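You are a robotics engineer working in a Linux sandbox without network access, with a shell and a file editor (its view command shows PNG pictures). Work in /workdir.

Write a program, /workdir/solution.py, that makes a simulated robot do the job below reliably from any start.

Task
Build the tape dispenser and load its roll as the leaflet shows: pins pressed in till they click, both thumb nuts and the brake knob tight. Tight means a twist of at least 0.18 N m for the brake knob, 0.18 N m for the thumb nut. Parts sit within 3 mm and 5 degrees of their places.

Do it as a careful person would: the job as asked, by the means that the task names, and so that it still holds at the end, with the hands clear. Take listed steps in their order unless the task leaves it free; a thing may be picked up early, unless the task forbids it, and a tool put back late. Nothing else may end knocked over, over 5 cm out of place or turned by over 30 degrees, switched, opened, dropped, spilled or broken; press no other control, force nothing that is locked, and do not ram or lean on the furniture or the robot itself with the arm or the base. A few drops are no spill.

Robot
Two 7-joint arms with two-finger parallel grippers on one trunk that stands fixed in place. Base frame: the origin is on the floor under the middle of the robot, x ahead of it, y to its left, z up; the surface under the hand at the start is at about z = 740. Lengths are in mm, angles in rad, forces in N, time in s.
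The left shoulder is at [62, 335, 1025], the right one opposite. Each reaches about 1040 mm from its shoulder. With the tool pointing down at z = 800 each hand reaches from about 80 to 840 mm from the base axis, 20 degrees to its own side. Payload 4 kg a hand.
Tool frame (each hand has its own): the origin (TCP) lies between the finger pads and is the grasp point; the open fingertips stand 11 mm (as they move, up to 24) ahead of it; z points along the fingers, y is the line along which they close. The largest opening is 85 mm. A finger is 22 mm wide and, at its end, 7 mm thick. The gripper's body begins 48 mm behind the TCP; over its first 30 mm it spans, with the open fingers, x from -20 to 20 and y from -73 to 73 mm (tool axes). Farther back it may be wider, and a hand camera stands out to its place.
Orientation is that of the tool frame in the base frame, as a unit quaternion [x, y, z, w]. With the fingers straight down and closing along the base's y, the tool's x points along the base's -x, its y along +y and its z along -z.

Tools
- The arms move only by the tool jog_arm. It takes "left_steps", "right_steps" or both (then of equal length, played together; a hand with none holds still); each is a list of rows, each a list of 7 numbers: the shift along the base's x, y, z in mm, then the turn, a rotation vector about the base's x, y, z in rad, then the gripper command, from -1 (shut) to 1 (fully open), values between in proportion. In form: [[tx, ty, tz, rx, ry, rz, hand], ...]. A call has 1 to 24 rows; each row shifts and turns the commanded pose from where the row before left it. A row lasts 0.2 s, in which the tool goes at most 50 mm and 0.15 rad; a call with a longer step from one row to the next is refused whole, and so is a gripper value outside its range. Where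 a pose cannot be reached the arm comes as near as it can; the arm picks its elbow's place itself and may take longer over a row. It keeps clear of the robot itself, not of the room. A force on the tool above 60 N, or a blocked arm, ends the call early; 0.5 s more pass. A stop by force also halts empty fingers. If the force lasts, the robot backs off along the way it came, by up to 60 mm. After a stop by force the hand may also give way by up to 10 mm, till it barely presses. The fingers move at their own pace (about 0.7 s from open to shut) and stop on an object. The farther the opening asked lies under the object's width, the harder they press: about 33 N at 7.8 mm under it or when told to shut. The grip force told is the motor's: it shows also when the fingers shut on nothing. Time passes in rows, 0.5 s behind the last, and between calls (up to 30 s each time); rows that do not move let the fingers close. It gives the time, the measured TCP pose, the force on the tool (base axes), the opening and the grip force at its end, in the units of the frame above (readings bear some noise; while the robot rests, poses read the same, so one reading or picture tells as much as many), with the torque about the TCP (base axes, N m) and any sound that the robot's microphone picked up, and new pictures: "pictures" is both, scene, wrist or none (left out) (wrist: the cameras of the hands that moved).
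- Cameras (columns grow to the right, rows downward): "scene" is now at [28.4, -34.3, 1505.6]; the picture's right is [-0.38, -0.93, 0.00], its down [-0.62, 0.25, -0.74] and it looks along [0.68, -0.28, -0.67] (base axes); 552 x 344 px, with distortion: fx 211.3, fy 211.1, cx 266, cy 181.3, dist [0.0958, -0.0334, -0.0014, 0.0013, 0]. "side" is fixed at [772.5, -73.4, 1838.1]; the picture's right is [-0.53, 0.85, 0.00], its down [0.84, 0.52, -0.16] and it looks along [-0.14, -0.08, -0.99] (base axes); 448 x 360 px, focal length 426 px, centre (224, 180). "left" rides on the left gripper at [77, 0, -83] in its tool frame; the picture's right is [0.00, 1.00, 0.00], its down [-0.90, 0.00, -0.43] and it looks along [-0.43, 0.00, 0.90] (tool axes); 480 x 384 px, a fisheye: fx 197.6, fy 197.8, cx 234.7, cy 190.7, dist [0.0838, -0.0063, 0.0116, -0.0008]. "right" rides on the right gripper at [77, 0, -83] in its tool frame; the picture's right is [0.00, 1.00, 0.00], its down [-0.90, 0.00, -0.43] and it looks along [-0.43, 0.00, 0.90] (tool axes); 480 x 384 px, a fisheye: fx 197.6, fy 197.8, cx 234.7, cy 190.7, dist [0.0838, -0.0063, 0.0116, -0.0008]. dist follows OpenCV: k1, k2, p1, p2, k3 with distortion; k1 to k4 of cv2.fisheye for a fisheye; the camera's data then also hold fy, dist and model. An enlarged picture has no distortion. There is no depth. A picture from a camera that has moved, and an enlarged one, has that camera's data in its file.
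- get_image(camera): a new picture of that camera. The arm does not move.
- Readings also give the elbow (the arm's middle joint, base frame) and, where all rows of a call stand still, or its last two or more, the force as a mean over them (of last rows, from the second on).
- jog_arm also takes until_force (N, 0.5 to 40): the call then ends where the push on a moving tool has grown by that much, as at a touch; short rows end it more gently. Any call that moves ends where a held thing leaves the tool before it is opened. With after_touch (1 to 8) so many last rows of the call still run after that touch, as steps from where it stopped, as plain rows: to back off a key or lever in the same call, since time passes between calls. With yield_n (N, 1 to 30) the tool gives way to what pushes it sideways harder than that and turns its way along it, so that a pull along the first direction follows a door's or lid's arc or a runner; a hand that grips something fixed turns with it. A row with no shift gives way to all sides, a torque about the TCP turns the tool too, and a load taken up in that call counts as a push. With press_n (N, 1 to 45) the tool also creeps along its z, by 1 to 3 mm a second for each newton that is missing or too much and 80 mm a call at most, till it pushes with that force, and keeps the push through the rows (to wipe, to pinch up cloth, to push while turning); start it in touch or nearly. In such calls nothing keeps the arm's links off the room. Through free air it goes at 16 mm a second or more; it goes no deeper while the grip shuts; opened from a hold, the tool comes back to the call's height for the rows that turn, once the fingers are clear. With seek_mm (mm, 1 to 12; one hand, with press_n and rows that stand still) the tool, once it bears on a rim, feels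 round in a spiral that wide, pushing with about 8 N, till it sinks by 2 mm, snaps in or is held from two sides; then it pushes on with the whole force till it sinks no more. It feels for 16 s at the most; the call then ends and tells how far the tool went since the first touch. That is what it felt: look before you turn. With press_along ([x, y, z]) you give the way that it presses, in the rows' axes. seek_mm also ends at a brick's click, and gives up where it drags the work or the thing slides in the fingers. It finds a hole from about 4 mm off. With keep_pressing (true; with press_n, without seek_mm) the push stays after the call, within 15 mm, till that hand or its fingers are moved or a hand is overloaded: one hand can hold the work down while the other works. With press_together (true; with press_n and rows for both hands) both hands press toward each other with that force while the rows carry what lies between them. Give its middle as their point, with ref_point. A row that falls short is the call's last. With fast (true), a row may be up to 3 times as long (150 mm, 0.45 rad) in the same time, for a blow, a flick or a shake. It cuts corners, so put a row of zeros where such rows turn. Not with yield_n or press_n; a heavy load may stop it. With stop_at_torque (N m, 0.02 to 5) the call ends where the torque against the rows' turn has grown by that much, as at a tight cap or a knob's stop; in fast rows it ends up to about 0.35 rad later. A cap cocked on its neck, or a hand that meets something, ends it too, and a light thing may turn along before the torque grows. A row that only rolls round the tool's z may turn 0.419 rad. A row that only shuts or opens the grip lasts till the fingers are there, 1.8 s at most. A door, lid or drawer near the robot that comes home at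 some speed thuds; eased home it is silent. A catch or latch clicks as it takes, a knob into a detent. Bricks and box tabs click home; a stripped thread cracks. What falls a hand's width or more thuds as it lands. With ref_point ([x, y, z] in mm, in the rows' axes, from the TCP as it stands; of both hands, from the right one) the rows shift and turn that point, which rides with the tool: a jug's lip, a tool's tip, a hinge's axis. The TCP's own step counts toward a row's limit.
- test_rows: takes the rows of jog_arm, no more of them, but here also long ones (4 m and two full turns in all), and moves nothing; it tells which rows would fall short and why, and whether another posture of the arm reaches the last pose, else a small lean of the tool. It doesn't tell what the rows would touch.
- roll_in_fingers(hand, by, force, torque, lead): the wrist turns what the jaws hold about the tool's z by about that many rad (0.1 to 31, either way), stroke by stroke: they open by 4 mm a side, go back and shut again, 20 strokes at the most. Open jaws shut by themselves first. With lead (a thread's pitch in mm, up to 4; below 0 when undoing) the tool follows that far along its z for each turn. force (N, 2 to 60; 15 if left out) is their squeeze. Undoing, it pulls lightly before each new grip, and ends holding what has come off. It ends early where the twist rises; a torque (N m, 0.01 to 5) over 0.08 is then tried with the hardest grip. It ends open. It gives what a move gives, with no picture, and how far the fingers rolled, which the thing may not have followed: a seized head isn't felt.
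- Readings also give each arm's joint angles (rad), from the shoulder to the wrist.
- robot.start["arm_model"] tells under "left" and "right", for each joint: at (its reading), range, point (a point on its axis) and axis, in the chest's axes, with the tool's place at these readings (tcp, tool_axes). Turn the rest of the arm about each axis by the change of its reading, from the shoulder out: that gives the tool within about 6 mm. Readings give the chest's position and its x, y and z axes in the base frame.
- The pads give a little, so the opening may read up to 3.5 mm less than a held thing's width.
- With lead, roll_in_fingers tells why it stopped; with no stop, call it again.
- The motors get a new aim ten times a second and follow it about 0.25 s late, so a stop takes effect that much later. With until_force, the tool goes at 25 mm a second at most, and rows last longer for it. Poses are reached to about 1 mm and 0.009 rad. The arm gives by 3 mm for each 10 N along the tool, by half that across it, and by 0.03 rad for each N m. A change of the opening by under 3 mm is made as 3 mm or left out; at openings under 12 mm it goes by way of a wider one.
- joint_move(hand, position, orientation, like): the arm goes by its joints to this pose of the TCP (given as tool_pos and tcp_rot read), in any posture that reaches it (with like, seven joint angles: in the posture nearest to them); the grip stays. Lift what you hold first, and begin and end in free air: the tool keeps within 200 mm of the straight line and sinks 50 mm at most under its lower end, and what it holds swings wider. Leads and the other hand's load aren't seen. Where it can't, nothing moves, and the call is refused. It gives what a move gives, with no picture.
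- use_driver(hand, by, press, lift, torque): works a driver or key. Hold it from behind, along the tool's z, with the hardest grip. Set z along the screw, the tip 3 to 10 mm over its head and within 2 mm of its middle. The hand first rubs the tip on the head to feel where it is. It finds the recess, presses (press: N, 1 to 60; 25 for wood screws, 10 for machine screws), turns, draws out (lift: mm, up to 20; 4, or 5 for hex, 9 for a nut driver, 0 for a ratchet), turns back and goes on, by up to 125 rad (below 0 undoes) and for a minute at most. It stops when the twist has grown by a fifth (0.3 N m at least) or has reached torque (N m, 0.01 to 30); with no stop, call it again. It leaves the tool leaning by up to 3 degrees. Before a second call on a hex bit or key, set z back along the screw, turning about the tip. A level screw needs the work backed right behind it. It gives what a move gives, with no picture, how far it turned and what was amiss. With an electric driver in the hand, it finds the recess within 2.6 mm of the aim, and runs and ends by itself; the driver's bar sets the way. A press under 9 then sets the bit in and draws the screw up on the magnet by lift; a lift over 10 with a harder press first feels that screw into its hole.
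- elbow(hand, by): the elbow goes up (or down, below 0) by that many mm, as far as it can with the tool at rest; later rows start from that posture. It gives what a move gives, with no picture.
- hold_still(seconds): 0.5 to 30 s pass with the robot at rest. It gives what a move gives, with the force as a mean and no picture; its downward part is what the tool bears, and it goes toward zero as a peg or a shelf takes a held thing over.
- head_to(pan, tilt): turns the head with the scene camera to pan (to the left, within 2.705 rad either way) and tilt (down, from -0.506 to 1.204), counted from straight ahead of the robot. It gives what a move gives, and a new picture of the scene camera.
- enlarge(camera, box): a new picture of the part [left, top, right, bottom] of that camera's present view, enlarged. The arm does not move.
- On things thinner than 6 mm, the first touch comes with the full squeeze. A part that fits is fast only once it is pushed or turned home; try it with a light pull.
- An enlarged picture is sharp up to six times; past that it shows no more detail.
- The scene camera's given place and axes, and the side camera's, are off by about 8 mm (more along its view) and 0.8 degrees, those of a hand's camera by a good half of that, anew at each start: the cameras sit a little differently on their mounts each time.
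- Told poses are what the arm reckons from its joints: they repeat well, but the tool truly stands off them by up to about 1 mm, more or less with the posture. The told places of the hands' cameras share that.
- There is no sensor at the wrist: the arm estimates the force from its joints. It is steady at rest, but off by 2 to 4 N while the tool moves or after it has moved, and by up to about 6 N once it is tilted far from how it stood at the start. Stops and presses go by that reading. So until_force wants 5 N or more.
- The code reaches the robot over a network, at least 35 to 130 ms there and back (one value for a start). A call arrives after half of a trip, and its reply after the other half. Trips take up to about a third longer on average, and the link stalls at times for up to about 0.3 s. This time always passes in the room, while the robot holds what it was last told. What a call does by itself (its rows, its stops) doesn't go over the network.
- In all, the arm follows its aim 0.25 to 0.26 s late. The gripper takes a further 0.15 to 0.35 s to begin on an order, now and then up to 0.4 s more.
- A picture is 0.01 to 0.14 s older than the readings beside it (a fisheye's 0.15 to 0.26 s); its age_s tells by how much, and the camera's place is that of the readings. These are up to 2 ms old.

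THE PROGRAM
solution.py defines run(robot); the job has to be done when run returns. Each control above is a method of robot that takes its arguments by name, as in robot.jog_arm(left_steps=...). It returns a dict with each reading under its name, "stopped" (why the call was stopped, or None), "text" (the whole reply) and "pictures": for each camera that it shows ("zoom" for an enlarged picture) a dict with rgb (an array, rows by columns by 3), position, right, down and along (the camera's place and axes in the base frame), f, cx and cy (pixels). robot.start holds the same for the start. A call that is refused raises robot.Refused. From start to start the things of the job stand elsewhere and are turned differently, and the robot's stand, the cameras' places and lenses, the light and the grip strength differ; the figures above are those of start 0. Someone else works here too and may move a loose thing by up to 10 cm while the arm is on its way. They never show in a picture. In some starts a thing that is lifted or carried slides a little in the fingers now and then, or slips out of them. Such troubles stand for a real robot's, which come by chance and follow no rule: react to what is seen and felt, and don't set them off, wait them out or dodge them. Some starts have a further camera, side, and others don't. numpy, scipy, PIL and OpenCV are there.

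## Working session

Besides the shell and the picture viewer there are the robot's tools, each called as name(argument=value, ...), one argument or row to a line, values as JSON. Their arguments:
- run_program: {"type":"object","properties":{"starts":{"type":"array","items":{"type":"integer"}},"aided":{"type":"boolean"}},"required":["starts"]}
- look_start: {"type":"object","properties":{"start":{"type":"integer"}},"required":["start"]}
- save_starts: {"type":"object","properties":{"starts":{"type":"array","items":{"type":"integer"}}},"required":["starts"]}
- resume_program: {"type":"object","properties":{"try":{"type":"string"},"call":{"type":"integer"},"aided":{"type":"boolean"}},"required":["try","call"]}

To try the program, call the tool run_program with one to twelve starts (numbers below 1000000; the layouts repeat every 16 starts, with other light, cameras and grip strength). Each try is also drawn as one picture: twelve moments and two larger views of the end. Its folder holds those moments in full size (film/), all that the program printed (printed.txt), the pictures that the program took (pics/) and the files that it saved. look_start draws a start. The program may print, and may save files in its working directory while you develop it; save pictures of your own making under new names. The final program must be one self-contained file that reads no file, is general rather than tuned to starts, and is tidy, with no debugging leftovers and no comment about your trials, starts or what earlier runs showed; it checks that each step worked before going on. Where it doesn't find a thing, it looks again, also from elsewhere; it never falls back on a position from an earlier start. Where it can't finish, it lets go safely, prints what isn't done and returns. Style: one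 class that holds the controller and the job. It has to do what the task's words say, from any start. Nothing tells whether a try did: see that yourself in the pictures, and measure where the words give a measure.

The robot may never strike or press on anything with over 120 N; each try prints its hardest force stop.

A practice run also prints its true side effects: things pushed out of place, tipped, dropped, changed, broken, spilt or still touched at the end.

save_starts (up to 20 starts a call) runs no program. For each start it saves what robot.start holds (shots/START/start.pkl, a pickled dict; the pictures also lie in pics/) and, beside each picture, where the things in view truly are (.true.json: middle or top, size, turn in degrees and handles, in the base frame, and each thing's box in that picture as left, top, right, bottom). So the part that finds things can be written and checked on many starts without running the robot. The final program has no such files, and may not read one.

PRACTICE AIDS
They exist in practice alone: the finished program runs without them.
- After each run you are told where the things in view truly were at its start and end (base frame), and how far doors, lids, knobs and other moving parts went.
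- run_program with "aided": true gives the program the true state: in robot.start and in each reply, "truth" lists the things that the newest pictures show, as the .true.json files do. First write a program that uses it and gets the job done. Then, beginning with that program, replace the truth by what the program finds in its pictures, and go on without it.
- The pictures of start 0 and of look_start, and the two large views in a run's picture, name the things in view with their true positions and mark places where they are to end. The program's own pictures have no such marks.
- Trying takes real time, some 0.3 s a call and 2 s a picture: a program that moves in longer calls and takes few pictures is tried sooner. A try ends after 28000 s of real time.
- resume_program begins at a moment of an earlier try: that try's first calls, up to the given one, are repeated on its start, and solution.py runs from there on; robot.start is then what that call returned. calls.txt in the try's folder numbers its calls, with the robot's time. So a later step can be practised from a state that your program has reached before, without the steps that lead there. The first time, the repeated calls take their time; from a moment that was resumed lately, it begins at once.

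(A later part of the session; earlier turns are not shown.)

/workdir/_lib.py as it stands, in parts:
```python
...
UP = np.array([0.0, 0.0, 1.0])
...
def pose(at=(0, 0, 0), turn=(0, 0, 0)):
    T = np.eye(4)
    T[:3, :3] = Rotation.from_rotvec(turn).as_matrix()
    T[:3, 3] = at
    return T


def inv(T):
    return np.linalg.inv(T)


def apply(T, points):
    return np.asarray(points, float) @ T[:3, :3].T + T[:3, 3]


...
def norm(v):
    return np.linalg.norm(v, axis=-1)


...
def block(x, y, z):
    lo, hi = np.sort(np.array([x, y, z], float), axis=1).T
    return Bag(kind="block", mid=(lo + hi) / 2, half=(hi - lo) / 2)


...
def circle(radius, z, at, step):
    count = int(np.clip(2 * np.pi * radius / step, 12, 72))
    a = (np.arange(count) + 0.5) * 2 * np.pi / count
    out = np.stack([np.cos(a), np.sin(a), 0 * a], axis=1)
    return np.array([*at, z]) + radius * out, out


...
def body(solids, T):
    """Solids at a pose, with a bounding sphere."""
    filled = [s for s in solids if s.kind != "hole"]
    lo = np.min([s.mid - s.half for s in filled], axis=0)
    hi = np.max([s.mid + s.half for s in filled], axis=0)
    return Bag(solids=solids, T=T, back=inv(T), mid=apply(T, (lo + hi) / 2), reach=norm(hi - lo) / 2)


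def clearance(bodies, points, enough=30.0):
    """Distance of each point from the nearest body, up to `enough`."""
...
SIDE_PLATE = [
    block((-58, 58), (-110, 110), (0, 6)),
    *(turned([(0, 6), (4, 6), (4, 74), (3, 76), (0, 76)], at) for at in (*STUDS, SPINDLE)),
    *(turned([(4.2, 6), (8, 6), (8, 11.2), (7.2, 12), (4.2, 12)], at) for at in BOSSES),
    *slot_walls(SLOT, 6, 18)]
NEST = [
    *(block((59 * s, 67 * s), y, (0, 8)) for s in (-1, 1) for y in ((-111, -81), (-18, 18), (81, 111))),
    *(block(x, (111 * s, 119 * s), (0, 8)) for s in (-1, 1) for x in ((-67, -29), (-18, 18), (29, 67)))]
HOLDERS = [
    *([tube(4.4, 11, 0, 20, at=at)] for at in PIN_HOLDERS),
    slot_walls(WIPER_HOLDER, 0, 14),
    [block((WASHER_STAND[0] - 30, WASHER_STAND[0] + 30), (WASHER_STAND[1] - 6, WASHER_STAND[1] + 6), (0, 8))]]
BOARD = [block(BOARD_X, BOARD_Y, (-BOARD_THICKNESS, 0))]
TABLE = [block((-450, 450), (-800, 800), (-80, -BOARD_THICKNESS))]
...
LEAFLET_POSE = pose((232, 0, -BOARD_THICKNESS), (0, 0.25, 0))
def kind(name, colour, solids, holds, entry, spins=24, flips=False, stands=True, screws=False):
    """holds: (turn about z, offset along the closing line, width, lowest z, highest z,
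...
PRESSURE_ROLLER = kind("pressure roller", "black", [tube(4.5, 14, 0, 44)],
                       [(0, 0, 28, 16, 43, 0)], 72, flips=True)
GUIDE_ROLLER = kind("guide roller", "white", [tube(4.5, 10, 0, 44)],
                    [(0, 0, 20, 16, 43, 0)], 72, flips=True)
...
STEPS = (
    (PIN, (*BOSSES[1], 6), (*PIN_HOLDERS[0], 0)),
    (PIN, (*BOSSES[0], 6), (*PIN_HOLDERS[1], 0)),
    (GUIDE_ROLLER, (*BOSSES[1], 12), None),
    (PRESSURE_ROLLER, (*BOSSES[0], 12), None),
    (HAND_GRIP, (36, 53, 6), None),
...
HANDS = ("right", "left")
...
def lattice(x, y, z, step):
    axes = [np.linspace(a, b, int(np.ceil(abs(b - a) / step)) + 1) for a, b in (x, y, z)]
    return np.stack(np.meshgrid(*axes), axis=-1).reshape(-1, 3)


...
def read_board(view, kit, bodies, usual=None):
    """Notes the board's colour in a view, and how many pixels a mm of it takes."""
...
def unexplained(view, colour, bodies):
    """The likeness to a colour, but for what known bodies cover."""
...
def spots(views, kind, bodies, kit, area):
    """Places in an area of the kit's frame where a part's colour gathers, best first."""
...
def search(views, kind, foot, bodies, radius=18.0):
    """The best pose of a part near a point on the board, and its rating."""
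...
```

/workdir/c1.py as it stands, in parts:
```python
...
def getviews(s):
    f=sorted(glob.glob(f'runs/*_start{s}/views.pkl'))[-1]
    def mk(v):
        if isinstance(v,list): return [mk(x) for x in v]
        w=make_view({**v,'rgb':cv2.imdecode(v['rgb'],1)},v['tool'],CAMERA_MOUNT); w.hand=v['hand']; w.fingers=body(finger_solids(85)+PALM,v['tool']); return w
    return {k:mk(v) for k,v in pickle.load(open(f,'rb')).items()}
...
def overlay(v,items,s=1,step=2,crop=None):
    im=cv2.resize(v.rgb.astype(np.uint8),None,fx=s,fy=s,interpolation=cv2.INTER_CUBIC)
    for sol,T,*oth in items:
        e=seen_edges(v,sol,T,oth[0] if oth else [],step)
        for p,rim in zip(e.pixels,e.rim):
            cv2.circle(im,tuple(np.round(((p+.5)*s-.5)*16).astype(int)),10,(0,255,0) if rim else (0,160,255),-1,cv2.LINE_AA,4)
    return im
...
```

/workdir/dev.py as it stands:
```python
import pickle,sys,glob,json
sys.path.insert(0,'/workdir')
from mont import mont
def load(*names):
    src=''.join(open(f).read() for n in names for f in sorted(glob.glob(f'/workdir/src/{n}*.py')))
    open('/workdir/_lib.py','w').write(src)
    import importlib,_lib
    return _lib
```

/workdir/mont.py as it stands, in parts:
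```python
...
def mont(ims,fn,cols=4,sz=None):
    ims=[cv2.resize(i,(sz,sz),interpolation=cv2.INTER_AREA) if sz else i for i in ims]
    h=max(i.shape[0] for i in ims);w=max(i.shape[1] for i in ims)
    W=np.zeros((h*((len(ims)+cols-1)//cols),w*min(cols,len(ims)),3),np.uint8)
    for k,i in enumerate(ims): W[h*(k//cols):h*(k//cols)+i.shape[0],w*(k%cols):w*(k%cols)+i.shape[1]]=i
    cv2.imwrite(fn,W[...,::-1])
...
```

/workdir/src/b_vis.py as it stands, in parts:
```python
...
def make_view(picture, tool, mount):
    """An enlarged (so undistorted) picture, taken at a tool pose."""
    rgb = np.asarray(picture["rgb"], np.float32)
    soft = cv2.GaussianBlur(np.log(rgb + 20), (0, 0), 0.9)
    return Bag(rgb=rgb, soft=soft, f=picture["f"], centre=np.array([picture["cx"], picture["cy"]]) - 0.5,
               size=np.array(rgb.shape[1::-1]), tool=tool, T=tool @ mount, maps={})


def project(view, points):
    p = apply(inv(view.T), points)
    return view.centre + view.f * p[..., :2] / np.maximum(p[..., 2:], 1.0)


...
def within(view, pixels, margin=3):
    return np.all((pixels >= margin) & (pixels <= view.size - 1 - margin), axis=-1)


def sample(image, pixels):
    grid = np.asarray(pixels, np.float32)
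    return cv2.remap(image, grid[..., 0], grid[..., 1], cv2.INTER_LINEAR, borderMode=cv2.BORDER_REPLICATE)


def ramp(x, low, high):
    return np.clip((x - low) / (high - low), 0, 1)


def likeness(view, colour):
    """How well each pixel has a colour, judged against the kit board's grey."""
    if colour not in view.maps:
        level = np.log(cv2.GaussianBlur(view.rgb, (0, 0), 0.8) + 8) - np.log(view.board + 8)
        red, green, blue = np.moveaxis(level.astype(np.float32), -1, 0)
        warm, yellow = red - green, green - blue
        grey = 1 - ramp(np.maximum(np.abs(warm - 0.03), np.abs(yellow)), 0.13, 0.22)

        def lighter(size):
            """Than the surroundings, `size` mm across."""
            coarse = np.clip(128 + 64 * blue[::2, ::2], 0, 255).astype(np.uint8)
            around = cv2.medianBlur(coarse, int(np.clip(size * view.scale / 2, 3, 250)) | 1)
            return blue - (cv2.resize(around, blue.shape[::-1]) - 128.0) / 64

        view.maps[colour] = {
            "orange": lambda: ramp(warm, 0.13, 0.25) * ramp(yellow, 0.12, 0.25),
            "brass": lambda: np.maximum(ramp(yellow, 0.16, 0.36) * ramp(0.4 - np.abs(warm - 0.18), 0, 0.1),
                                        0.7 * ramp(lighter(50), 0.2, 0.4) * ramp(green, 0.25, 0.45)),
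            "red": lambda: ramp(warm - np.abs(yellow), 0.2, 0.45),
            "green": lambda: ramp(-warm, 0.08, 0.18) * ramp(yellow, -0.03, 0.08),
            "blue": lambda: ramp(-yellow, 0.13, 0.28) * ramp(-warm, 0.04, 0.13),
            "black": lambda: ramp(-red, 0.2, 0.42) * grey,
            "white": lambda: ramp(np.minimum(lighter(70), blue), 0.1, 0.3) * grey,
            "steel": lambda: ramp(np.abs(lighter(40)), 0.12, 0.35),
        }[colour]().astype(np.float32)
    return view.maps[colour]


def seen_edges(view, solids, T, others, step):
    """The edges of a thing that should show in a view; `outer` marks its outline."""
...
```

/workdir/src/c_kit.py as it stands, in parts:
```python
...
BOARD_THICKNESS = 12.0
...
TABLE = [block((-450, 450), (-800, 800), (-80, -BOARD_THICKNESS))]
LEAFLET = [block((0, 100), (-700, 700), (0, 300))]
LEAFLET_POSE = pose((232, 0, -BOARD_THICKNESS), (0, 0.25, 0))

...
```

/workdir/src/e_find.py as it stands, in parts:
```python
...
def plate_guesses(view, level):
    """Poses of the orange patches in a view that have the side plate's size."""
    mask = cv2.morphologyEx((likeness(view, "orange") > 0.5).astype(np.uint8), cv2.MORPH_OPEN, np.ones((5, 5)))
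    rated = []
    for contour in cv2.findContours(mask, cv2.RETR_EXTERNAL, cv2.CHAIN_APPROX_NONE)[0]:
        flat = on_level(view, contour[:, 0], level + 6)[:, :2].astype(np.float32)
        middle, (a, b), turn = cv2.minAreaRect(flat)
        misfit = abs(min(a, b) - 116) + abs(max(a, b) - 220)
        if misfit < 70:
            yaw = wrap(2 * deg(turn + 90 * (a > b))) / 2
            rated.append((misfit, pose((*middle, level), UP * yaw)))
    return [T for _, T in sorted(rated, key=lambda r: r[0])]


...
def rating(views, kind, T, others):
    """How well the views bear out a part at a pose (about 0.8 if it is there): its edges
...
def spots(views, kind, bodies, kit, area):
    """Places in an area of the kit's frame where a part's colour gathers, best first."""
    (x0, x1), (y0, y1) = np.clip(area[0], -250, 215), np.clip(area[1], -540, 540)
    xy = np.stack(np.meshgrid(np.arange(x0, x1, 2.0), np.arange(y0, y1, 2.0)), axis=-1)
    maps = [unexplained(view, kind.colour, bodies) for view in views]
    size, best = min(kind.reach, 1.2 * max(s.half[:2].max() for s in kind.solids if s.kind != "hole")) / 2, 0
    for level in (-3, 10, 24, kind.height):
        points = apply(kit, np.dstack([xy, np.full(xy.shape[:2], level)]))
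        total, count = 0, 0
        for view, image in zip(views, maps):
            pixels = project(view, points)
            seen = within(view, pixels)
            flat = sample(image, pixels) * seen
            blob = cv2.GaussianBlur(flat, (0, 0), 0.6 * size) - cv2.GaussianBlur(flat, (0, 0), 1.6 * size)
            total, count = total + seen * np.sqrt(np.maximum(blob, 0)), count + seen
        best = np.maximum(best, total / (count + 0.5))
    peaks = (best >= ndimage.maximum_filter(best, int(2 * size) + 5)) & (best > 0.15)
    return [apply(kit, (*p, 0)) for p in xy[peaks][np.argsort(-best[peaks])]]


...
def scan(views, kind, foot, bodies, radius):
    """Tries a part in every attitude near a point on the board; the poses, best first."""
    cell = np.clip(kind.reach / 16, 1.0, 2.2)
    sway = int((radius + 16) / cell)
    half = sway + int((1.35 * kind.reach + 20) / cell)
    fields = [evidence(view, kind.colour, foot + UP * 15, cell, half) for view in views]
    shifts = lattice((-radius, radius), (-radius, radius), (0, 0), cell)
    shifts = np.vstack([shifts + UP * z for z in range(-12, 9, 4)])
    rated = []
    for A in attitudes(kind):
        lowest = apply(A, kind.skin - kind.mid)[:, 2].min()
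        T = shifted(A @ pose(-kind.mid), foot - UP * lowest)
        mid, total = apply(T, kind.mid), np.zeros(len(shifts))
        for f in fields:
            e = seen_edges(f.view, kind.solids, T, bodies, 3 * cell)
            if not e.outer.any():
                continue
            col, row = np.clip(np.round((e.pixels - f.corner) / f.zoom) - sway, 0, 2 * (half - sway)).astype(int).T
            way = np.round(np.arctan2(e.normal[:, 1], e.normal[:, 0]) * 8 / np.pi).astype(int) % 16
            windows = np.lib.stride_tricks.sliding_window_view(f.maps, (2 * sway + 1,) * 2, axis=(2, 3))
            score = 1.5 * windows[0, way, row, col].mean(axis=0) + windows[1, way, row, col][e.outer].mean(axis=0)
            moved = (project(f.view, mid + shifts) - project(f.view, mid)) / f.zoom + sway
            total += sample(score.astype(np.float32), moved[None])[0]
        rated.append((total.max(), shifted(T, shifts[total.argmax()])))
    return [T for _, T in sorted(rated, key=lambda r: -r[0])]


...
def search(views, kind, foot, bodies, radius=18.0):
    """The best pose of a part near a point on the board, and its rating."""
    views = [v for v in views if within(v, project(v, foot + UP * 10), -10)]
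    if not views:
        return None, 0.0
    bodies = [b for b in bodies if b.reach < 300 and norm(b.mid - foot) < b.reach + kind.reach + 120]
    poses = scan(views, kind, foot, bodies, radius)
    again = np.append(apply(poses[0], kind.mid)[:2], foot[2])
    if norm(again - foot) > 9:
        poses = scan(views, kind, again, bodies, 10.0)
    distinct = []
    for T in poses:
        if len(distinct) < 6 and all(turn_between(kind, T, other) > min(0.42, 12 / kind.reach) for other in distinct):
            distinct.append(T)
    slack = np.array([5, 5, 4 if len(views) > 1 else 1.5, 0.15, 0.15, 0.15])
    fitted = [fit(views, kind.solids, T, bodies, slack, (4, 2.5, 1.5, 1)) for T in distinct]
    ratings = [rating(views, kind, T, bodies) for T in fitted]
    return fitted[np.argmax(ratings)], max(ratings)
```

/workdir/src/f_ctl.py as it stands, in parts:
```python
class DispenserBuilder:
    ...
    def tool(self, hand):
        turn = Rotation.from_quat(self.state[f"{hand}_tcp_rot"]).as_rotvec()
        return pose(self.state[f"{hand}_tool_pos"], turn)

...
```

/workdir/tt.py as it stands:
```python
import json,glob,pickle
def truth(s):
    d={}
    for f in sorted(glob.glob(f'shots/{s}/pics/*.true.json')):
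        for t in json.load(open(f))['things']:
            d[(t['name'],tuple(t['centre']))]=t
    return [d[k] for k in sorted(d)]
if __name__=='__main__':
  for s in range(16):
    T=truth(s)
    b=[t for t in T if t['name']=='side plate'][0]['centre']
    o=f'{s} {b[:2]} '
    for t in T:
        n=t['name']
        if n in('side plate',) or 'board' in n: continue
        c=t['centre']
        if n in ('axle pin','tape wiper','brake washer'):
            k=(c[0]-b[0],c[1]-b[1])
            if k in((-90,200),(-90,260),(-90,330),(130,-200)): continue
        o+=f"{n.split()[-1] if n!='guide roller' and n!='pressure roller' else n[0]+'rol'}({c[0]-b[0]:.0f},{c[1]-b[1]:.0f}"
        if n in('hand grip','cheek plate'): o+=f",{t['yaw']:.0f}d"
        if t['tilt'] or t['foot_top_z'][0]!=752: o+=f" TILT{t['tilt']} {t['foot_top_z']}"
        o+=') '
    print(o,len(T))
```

```bash
cd /workdir && cat > c5.py <<'E'
from c1 import *
cals=pickle.load(open('cals.pkl','rb'))
KN={k.name:k for k,_,_ in STEPS}
ims=[]
for s,k in ((0,GUIDE_ROLLER),(12,GUIDE_ROLLER),(6,GUIDE_ROLLER),(10,PRESSURE_ROLLER)):
    V=getviews(s); kit=cals[s,'right'][1]
    fixed=[body(x,kit) for x in (NEST,*HOLDERS,SIDE_PLATE)]
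    known=fixed+[body(q.solids,kit@pose(st)) for q,g,st in STEPS if st]+[body(KN[n].solids,T) for n,T in pickle.load(open(f'/tmp/found{s}.pkl','rb'))[:5] if n!=k.name]
    allv=[]
    for h in HANDS:
        for v in sum(V['tiles',h],[]): v.T=v.tool@cals[s,h][0]; read_board(v,kit,fixed); allv.append(v)
    S=spots(allv,k,known,kit,((-250,215),(-540,540)))
    print(s,[apply(inv(kit),p)[:2].round() for p in S],[apply(inv(kit),t['centre']).round() for t in truth(s) if t['name']==k.name])
    for p in (S*3)[:3]:
        vs=[v for v in allv if within(v,project(v,p+UP*10),10) and v.hand==('left' if apply(inv(kit),p)[1]>0 else 'right')]
        T,r=search(vs,k,p,known); print('  ',round(r,2),apply(inv(kit)@T,k.mid).round(),end='')
        for v in (vs*2)[:2]:
            im=np.pad(overlay(v,[(k.solids,T,known)],3,3),((130,130),(130,130),(0,0))); c=(project(v,apply(T,k.mid))*3).astype(int).clip(0,1440); ims.append(im[c[1]:c[1]+260,c[0]:c[0]+260])
    print()
mont(ims,'pics/a.png',6)
E
rm -f pics/a.png; python c5.py
```

```text
0 [array([ 208., -210.]), array([194.,  50.]), array([214., 192.]), array([192., 118.]), array([ 192., -144.]), array([ 192., -112.]), array([-38., 138.])] [array([-32., 135.,  21.])]Traceback (most recent call last):
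  File "/workdir/c5.py", line 16, in <module>
    T,r=search(vs,k,p,known); print('  ',round(r,2),apply(inv(kit)@T,k.mid).round(),end='')
                                                          ~~~~~~~~^~
ValueError: matmul: Input operand 1 does not have enough dimensions (has 0, gufunc core with signature (n?,k),(k,m?)->(n?,m?) requires 1)
```

View /workdir/pics/a.png

```text
The path /workdir/pics/a.png does not exist. Please provide a valid path.
```

```bash
cd /workdir && python - <<'E'
s=open('src/b_vis.py').read()
s=s.replace("ramp(np.minimum(lighter(70), blue), 0.1, 0.3) * grey","ramp(np.minimum(lighter(70), blue), 0.1, 0.3) * grey * ramp(blue - red, -0.24, -0.1)")
open('src/b_vis.py','w').write(s)
s=open('src/e_find.py').read()
s=s.replace('''            flat = sample(image, pixels) * seen
            blob = cv2.GaussianBlur(flat, (0, 0), 0.6 * size) - cv2.GaussianBlur(flat, (0, 0), 1.6 * size)
''','''            here = cv2.GaussianBlur(sample(image, pixels) * seen, (0, 0), 0.6 * size)
            around = [ndimage.shift(here, d, order=0, mode="nearest") for d in beyond]
            blob = here - np.max([a + b for a, b in zip(around[:6], around[6:])], axis=0) / 2
''')
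s=s.replace('''    for level in (-3, 10, 24, kind.height):''','''    beyond = circle(0.7 * kind.reach + 3, 0, (0, 0), 1e3)[0][:, :2]
    for level in (-3, 10, 24, kind.height):''')
s=s.replace('''    bodies = [b for b in bodies if b.reach < 300 and norm(b.mid - foot) < b.reach + kind.reach + 120]''','''    bodies = [b for b in bodies if clearance([b], foot[None], 200.0)[0] < kind.reach + 90]''')
s=s.replace('''    ratings = [rating(views, kind, T, bodies) for T in fitted]
''','''    ratings = [rating(views, kind, T, bodies) - 0.03 * max(abs(clearance(bodies, apply(T, kind.skin)).min()) - 2, 0)
               for T in fitted]
''')
s=s.replace("e = seen_edges(f.view, kind.solids, T, bodies, 3 * cell)","e = seen_edges(f.view, kind.solids, T, screens, 3 * cell)").replace("    rated = []\n    for A in attitudes","    rated, screens = [], [b for b in bodies if b.reach < 300]\n    for A in attitudes")
open('src/e_find.py','w').write(s)
for f in ('c3.py','c5.py'):
    s=open(f).read()
    s=s.replace("known=fixed+","known=fixed+[body(BOARD,kit),body(TABLE,kit)]+")
    open(f,'w').write(s)
E
rm -f pics/a.png; python c5.py
```

```text
0 [array([194.,  50.]), array([ 196., -210.]), array([210., 192.]), array([ 192., -136.]), array([192., 118.]), array([-38., 138.])] [array([-32., 135.,  21.])]
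   0.38 [188.  56.  12.]   0.4 [ 212. -208.   12.]Traceback (most recent call last):
  File "/workdir/c5.py", line 16, in <module>
    T,r=search(vs,k,p,known); print('  ',round(r,2),apply(inv(kit)@T,k.mid).round(),end='')
                                                          ~~~~~~~~^~
ValueError: matmul: Input operand 1 does not have enough dimensions (has 0, gufunc core with signature (n?,k),(k,m?)->(n?,m?) requires 1)
```

View /workdir/pics/a.png

```text
The path /workdir/pics/a.png does not exist. Please provide a valid path.
```

```bash
cd /workdir && cat > c4.py <<'E'
from c1 import *
cals=pickle.load(open('cals.pkl','rb'))
ims=[]
s=0
V=getviews(s); kit=cals[s,'right'][1]; fixed=[body(x,kit) for x in (NEST,*HOLDERS,SIDE_PLATE)]
for h in HANDS:
    for v in V['tiles',h][0]:
        v.T=v.tool@cals[s,h][0]; read_board(v,kit,fixed)
        im=np.dstack([likeness(v,'white'),unexplained(v,'white',fixed),0*likeness(v,'white')]).__mul__(255).astype(np.uint8)
        for p in project(v,apply(kit,[(194,50,24),(196,-210,24),(210,192,24)])): cv2.circle(im,tuple(p.astype(int)),4,(0,100,255),-1)
        ims+=[v.rgb.astype(np.uint8),im]
mont(ims,'pics/a.png',4,360)
E
rm -f pics/a.png; python c4.py
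```

```text
(no output)
```

View /workdir/pics/a.png

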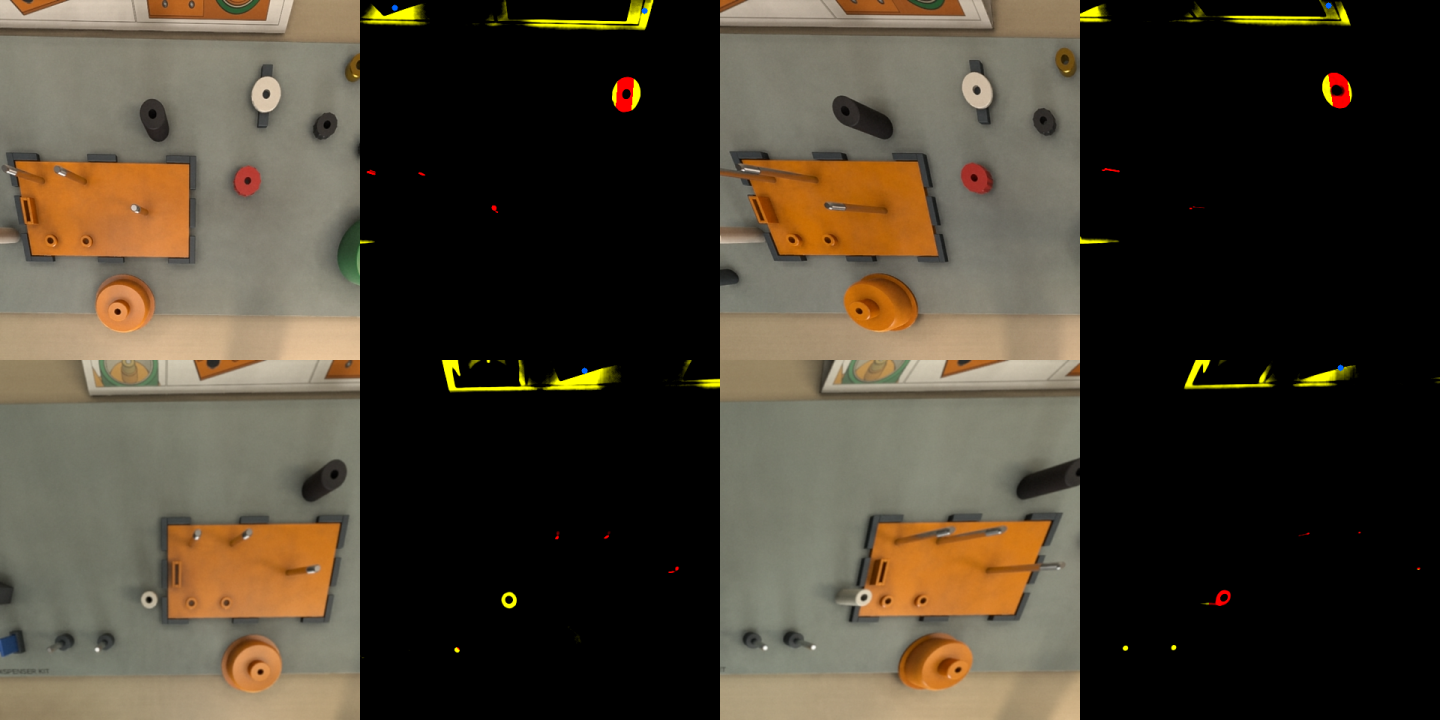

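```bash
cd /workdir && python - <<'E'
from c1 import *
print([t for t in truth(0) if 'board' in t['name']])
import json
print(json.load(open(sorted(glob.glob('shots/0/pics/*.true.json'))[0])).keys())
cals=pickle.load(open('cals.pkl','rb'))
ims=[]
for s in (0,6):
    V=getviews(s); kit=cals[s,'right'][1]
    st=pickle.load(open(f'shots/{s}/start.pkl','rb'))
    vs=[V['first'],V['tiles','right'][0][0]]
    for v in vs: v.T=v.tool@cals[s,'right'][0]
    p=st['pictures'].get('side')
    if p:
        T=np.eye(4); T[:3,:3]=np.array([p['right'],p['down'],p['along']]).T; T[:3,3]=p['position']
        v=make_view(p,T,np.eye(4)); vs.append(v)
    for v in vs:
        im=cv2.resize(v.rgb.astype(np.uint8),None,fx=1.3,fy=1.3)
        for z,c in ((0,(0,255,0)),(250,(255,0,0))):
            for q in project(v,apply(kit@LEAFLET_POSE,lattice((0,0),(-400,400),(z,z),20))): cv2.circle(im,tuple((q*1.3).astype(int)),1,c,-1)
        for q in project(v,apply(kit,lattice((185,185),(-430,430),(0,0),20))): cv2.circle(im,tuple((q*1.3).astype(int)),1,(0,0,255),-1)
        ims.append(im)
mont(ims,'pics/a.png',3)
E
```

```text
[{'name': 'tape dispenser kit board', 'centre': [670.0, -145.0, 756.0], 'size': [860.0, 330.0, 32.0], 'yaw': -90.0, 'tilt': 0, 'foot_top_z': [740.0, 772.0], 'box': [45, 61, 397, 344]}]
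dict_keys(['time_s', 'things'])
```

View /workdir/pics/a.png

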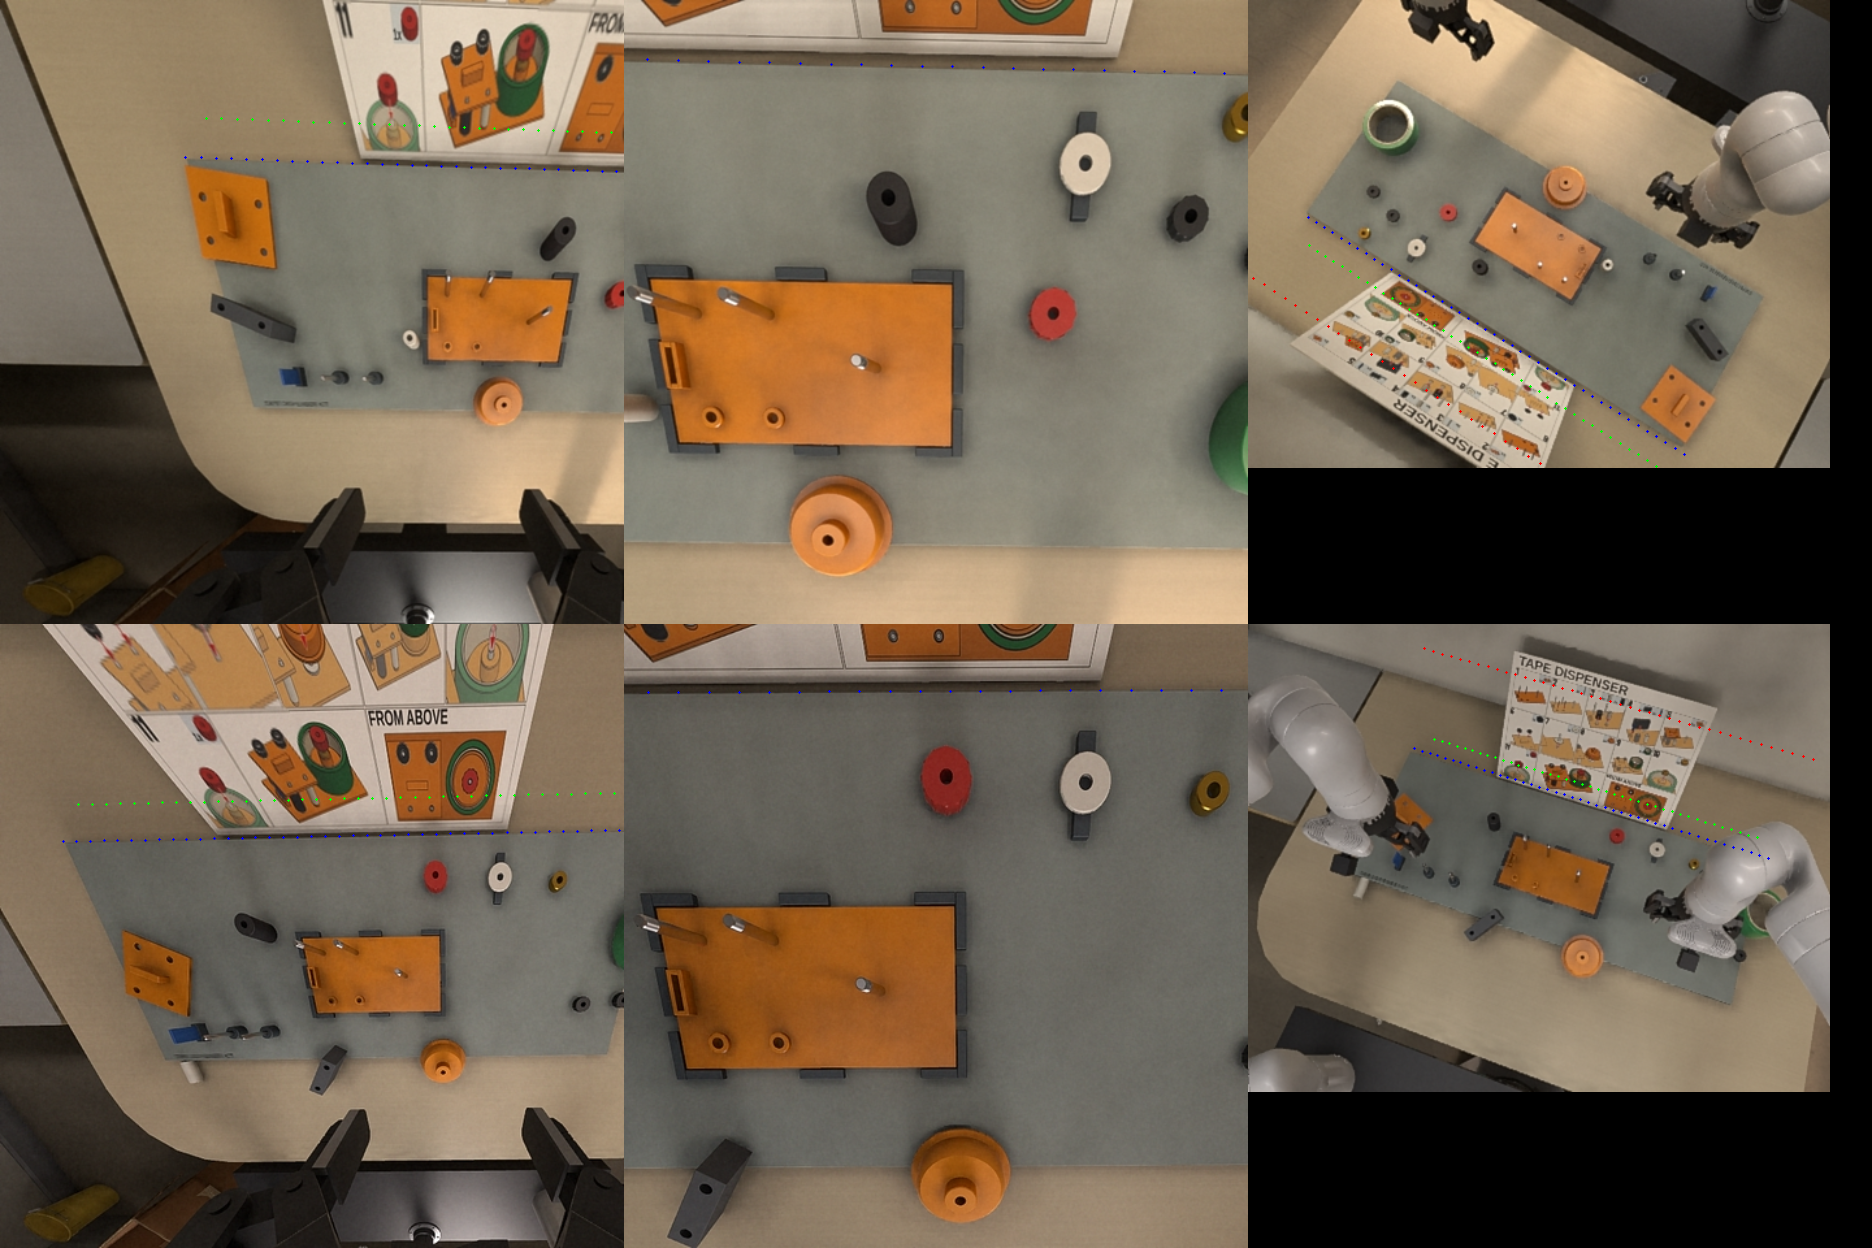

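```bash
cd /workdir && python - <<'E'
s=open('src/c_kit.py').read()
s=s.replace("LEAFLET = [block((0, 100), (-700, 700), (0, 300))]","LEAFLET = [block((0, 30), (-230, 230), (0, 330))]").replace("pose((232, 0, -BOARD_THICKNESS), (0, 0.25, 0))","pose((194, 0, -BOARD_THICKNESS), (0, 0.56, 0))")
open('src/c_kit.py','w').write(s)
s=open('src/e_find.py').read()
s=s.replace("np.clip(area[0], -250, 215)","np.clip(area[0], -250, 230)")
open('src/e_find.py','w').write(s)
for f in ('c3.py','c5.py'):
    s=open(f).read()
    s=s.replace("body(TABLE,kit)]","body(TABLE,kit),body(LEAFLET,kit@LEAFLET_POSE)]").replace("T,r=search(vs,k,p,known); print('  '","T,r=search(vs,k,p,known)\n        if T is None: continue\n        print('  '")
    open(f,'w').write(s)
E
rm -f pics/a.png; python c5.py
```

```text
0 [array([-38., 138.])] [array([-32., 135.,  21.])]
   0.72 [-33. 135.  22.]   0.72 [-33. 135.  22.]   0.72 [-33. 135.  22.]
12 [array([-114.,  158.])] [array([-114.,  158.,   22.])]
   0.64 [-114.  158.   20.]   0.64 [-114.  158.   20.]   0.64 [-114.  158.   20.]
6 [array([-170.,  388.])] [array([-168.,  389.,   -3.])]
   0.64 [-169.  389.   -4.]   0.64 [-169.  389.   -4.]   0.64 [-169.  389.   -4.]
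10 [array([ 10., 150.]), array([ 124., -316.]), array([ 104., -420.]), array([  -8., -198.]), array([170., 342.]), array([154., -86.]), array([-128.,  290.]), array([  42., -198.]), array([ -54., -410.]), array([-82., 216.]), array([-82., 276.]), array([-80., 348.]), array([ -22., -296.]), array([ 124., -178.])] [array([  7., 141.,  21.])]
   0.52 [  6. 144.  22.]   0.29 [ 119. -311.   11.]   0.33 [  99. -407.   21.]
```

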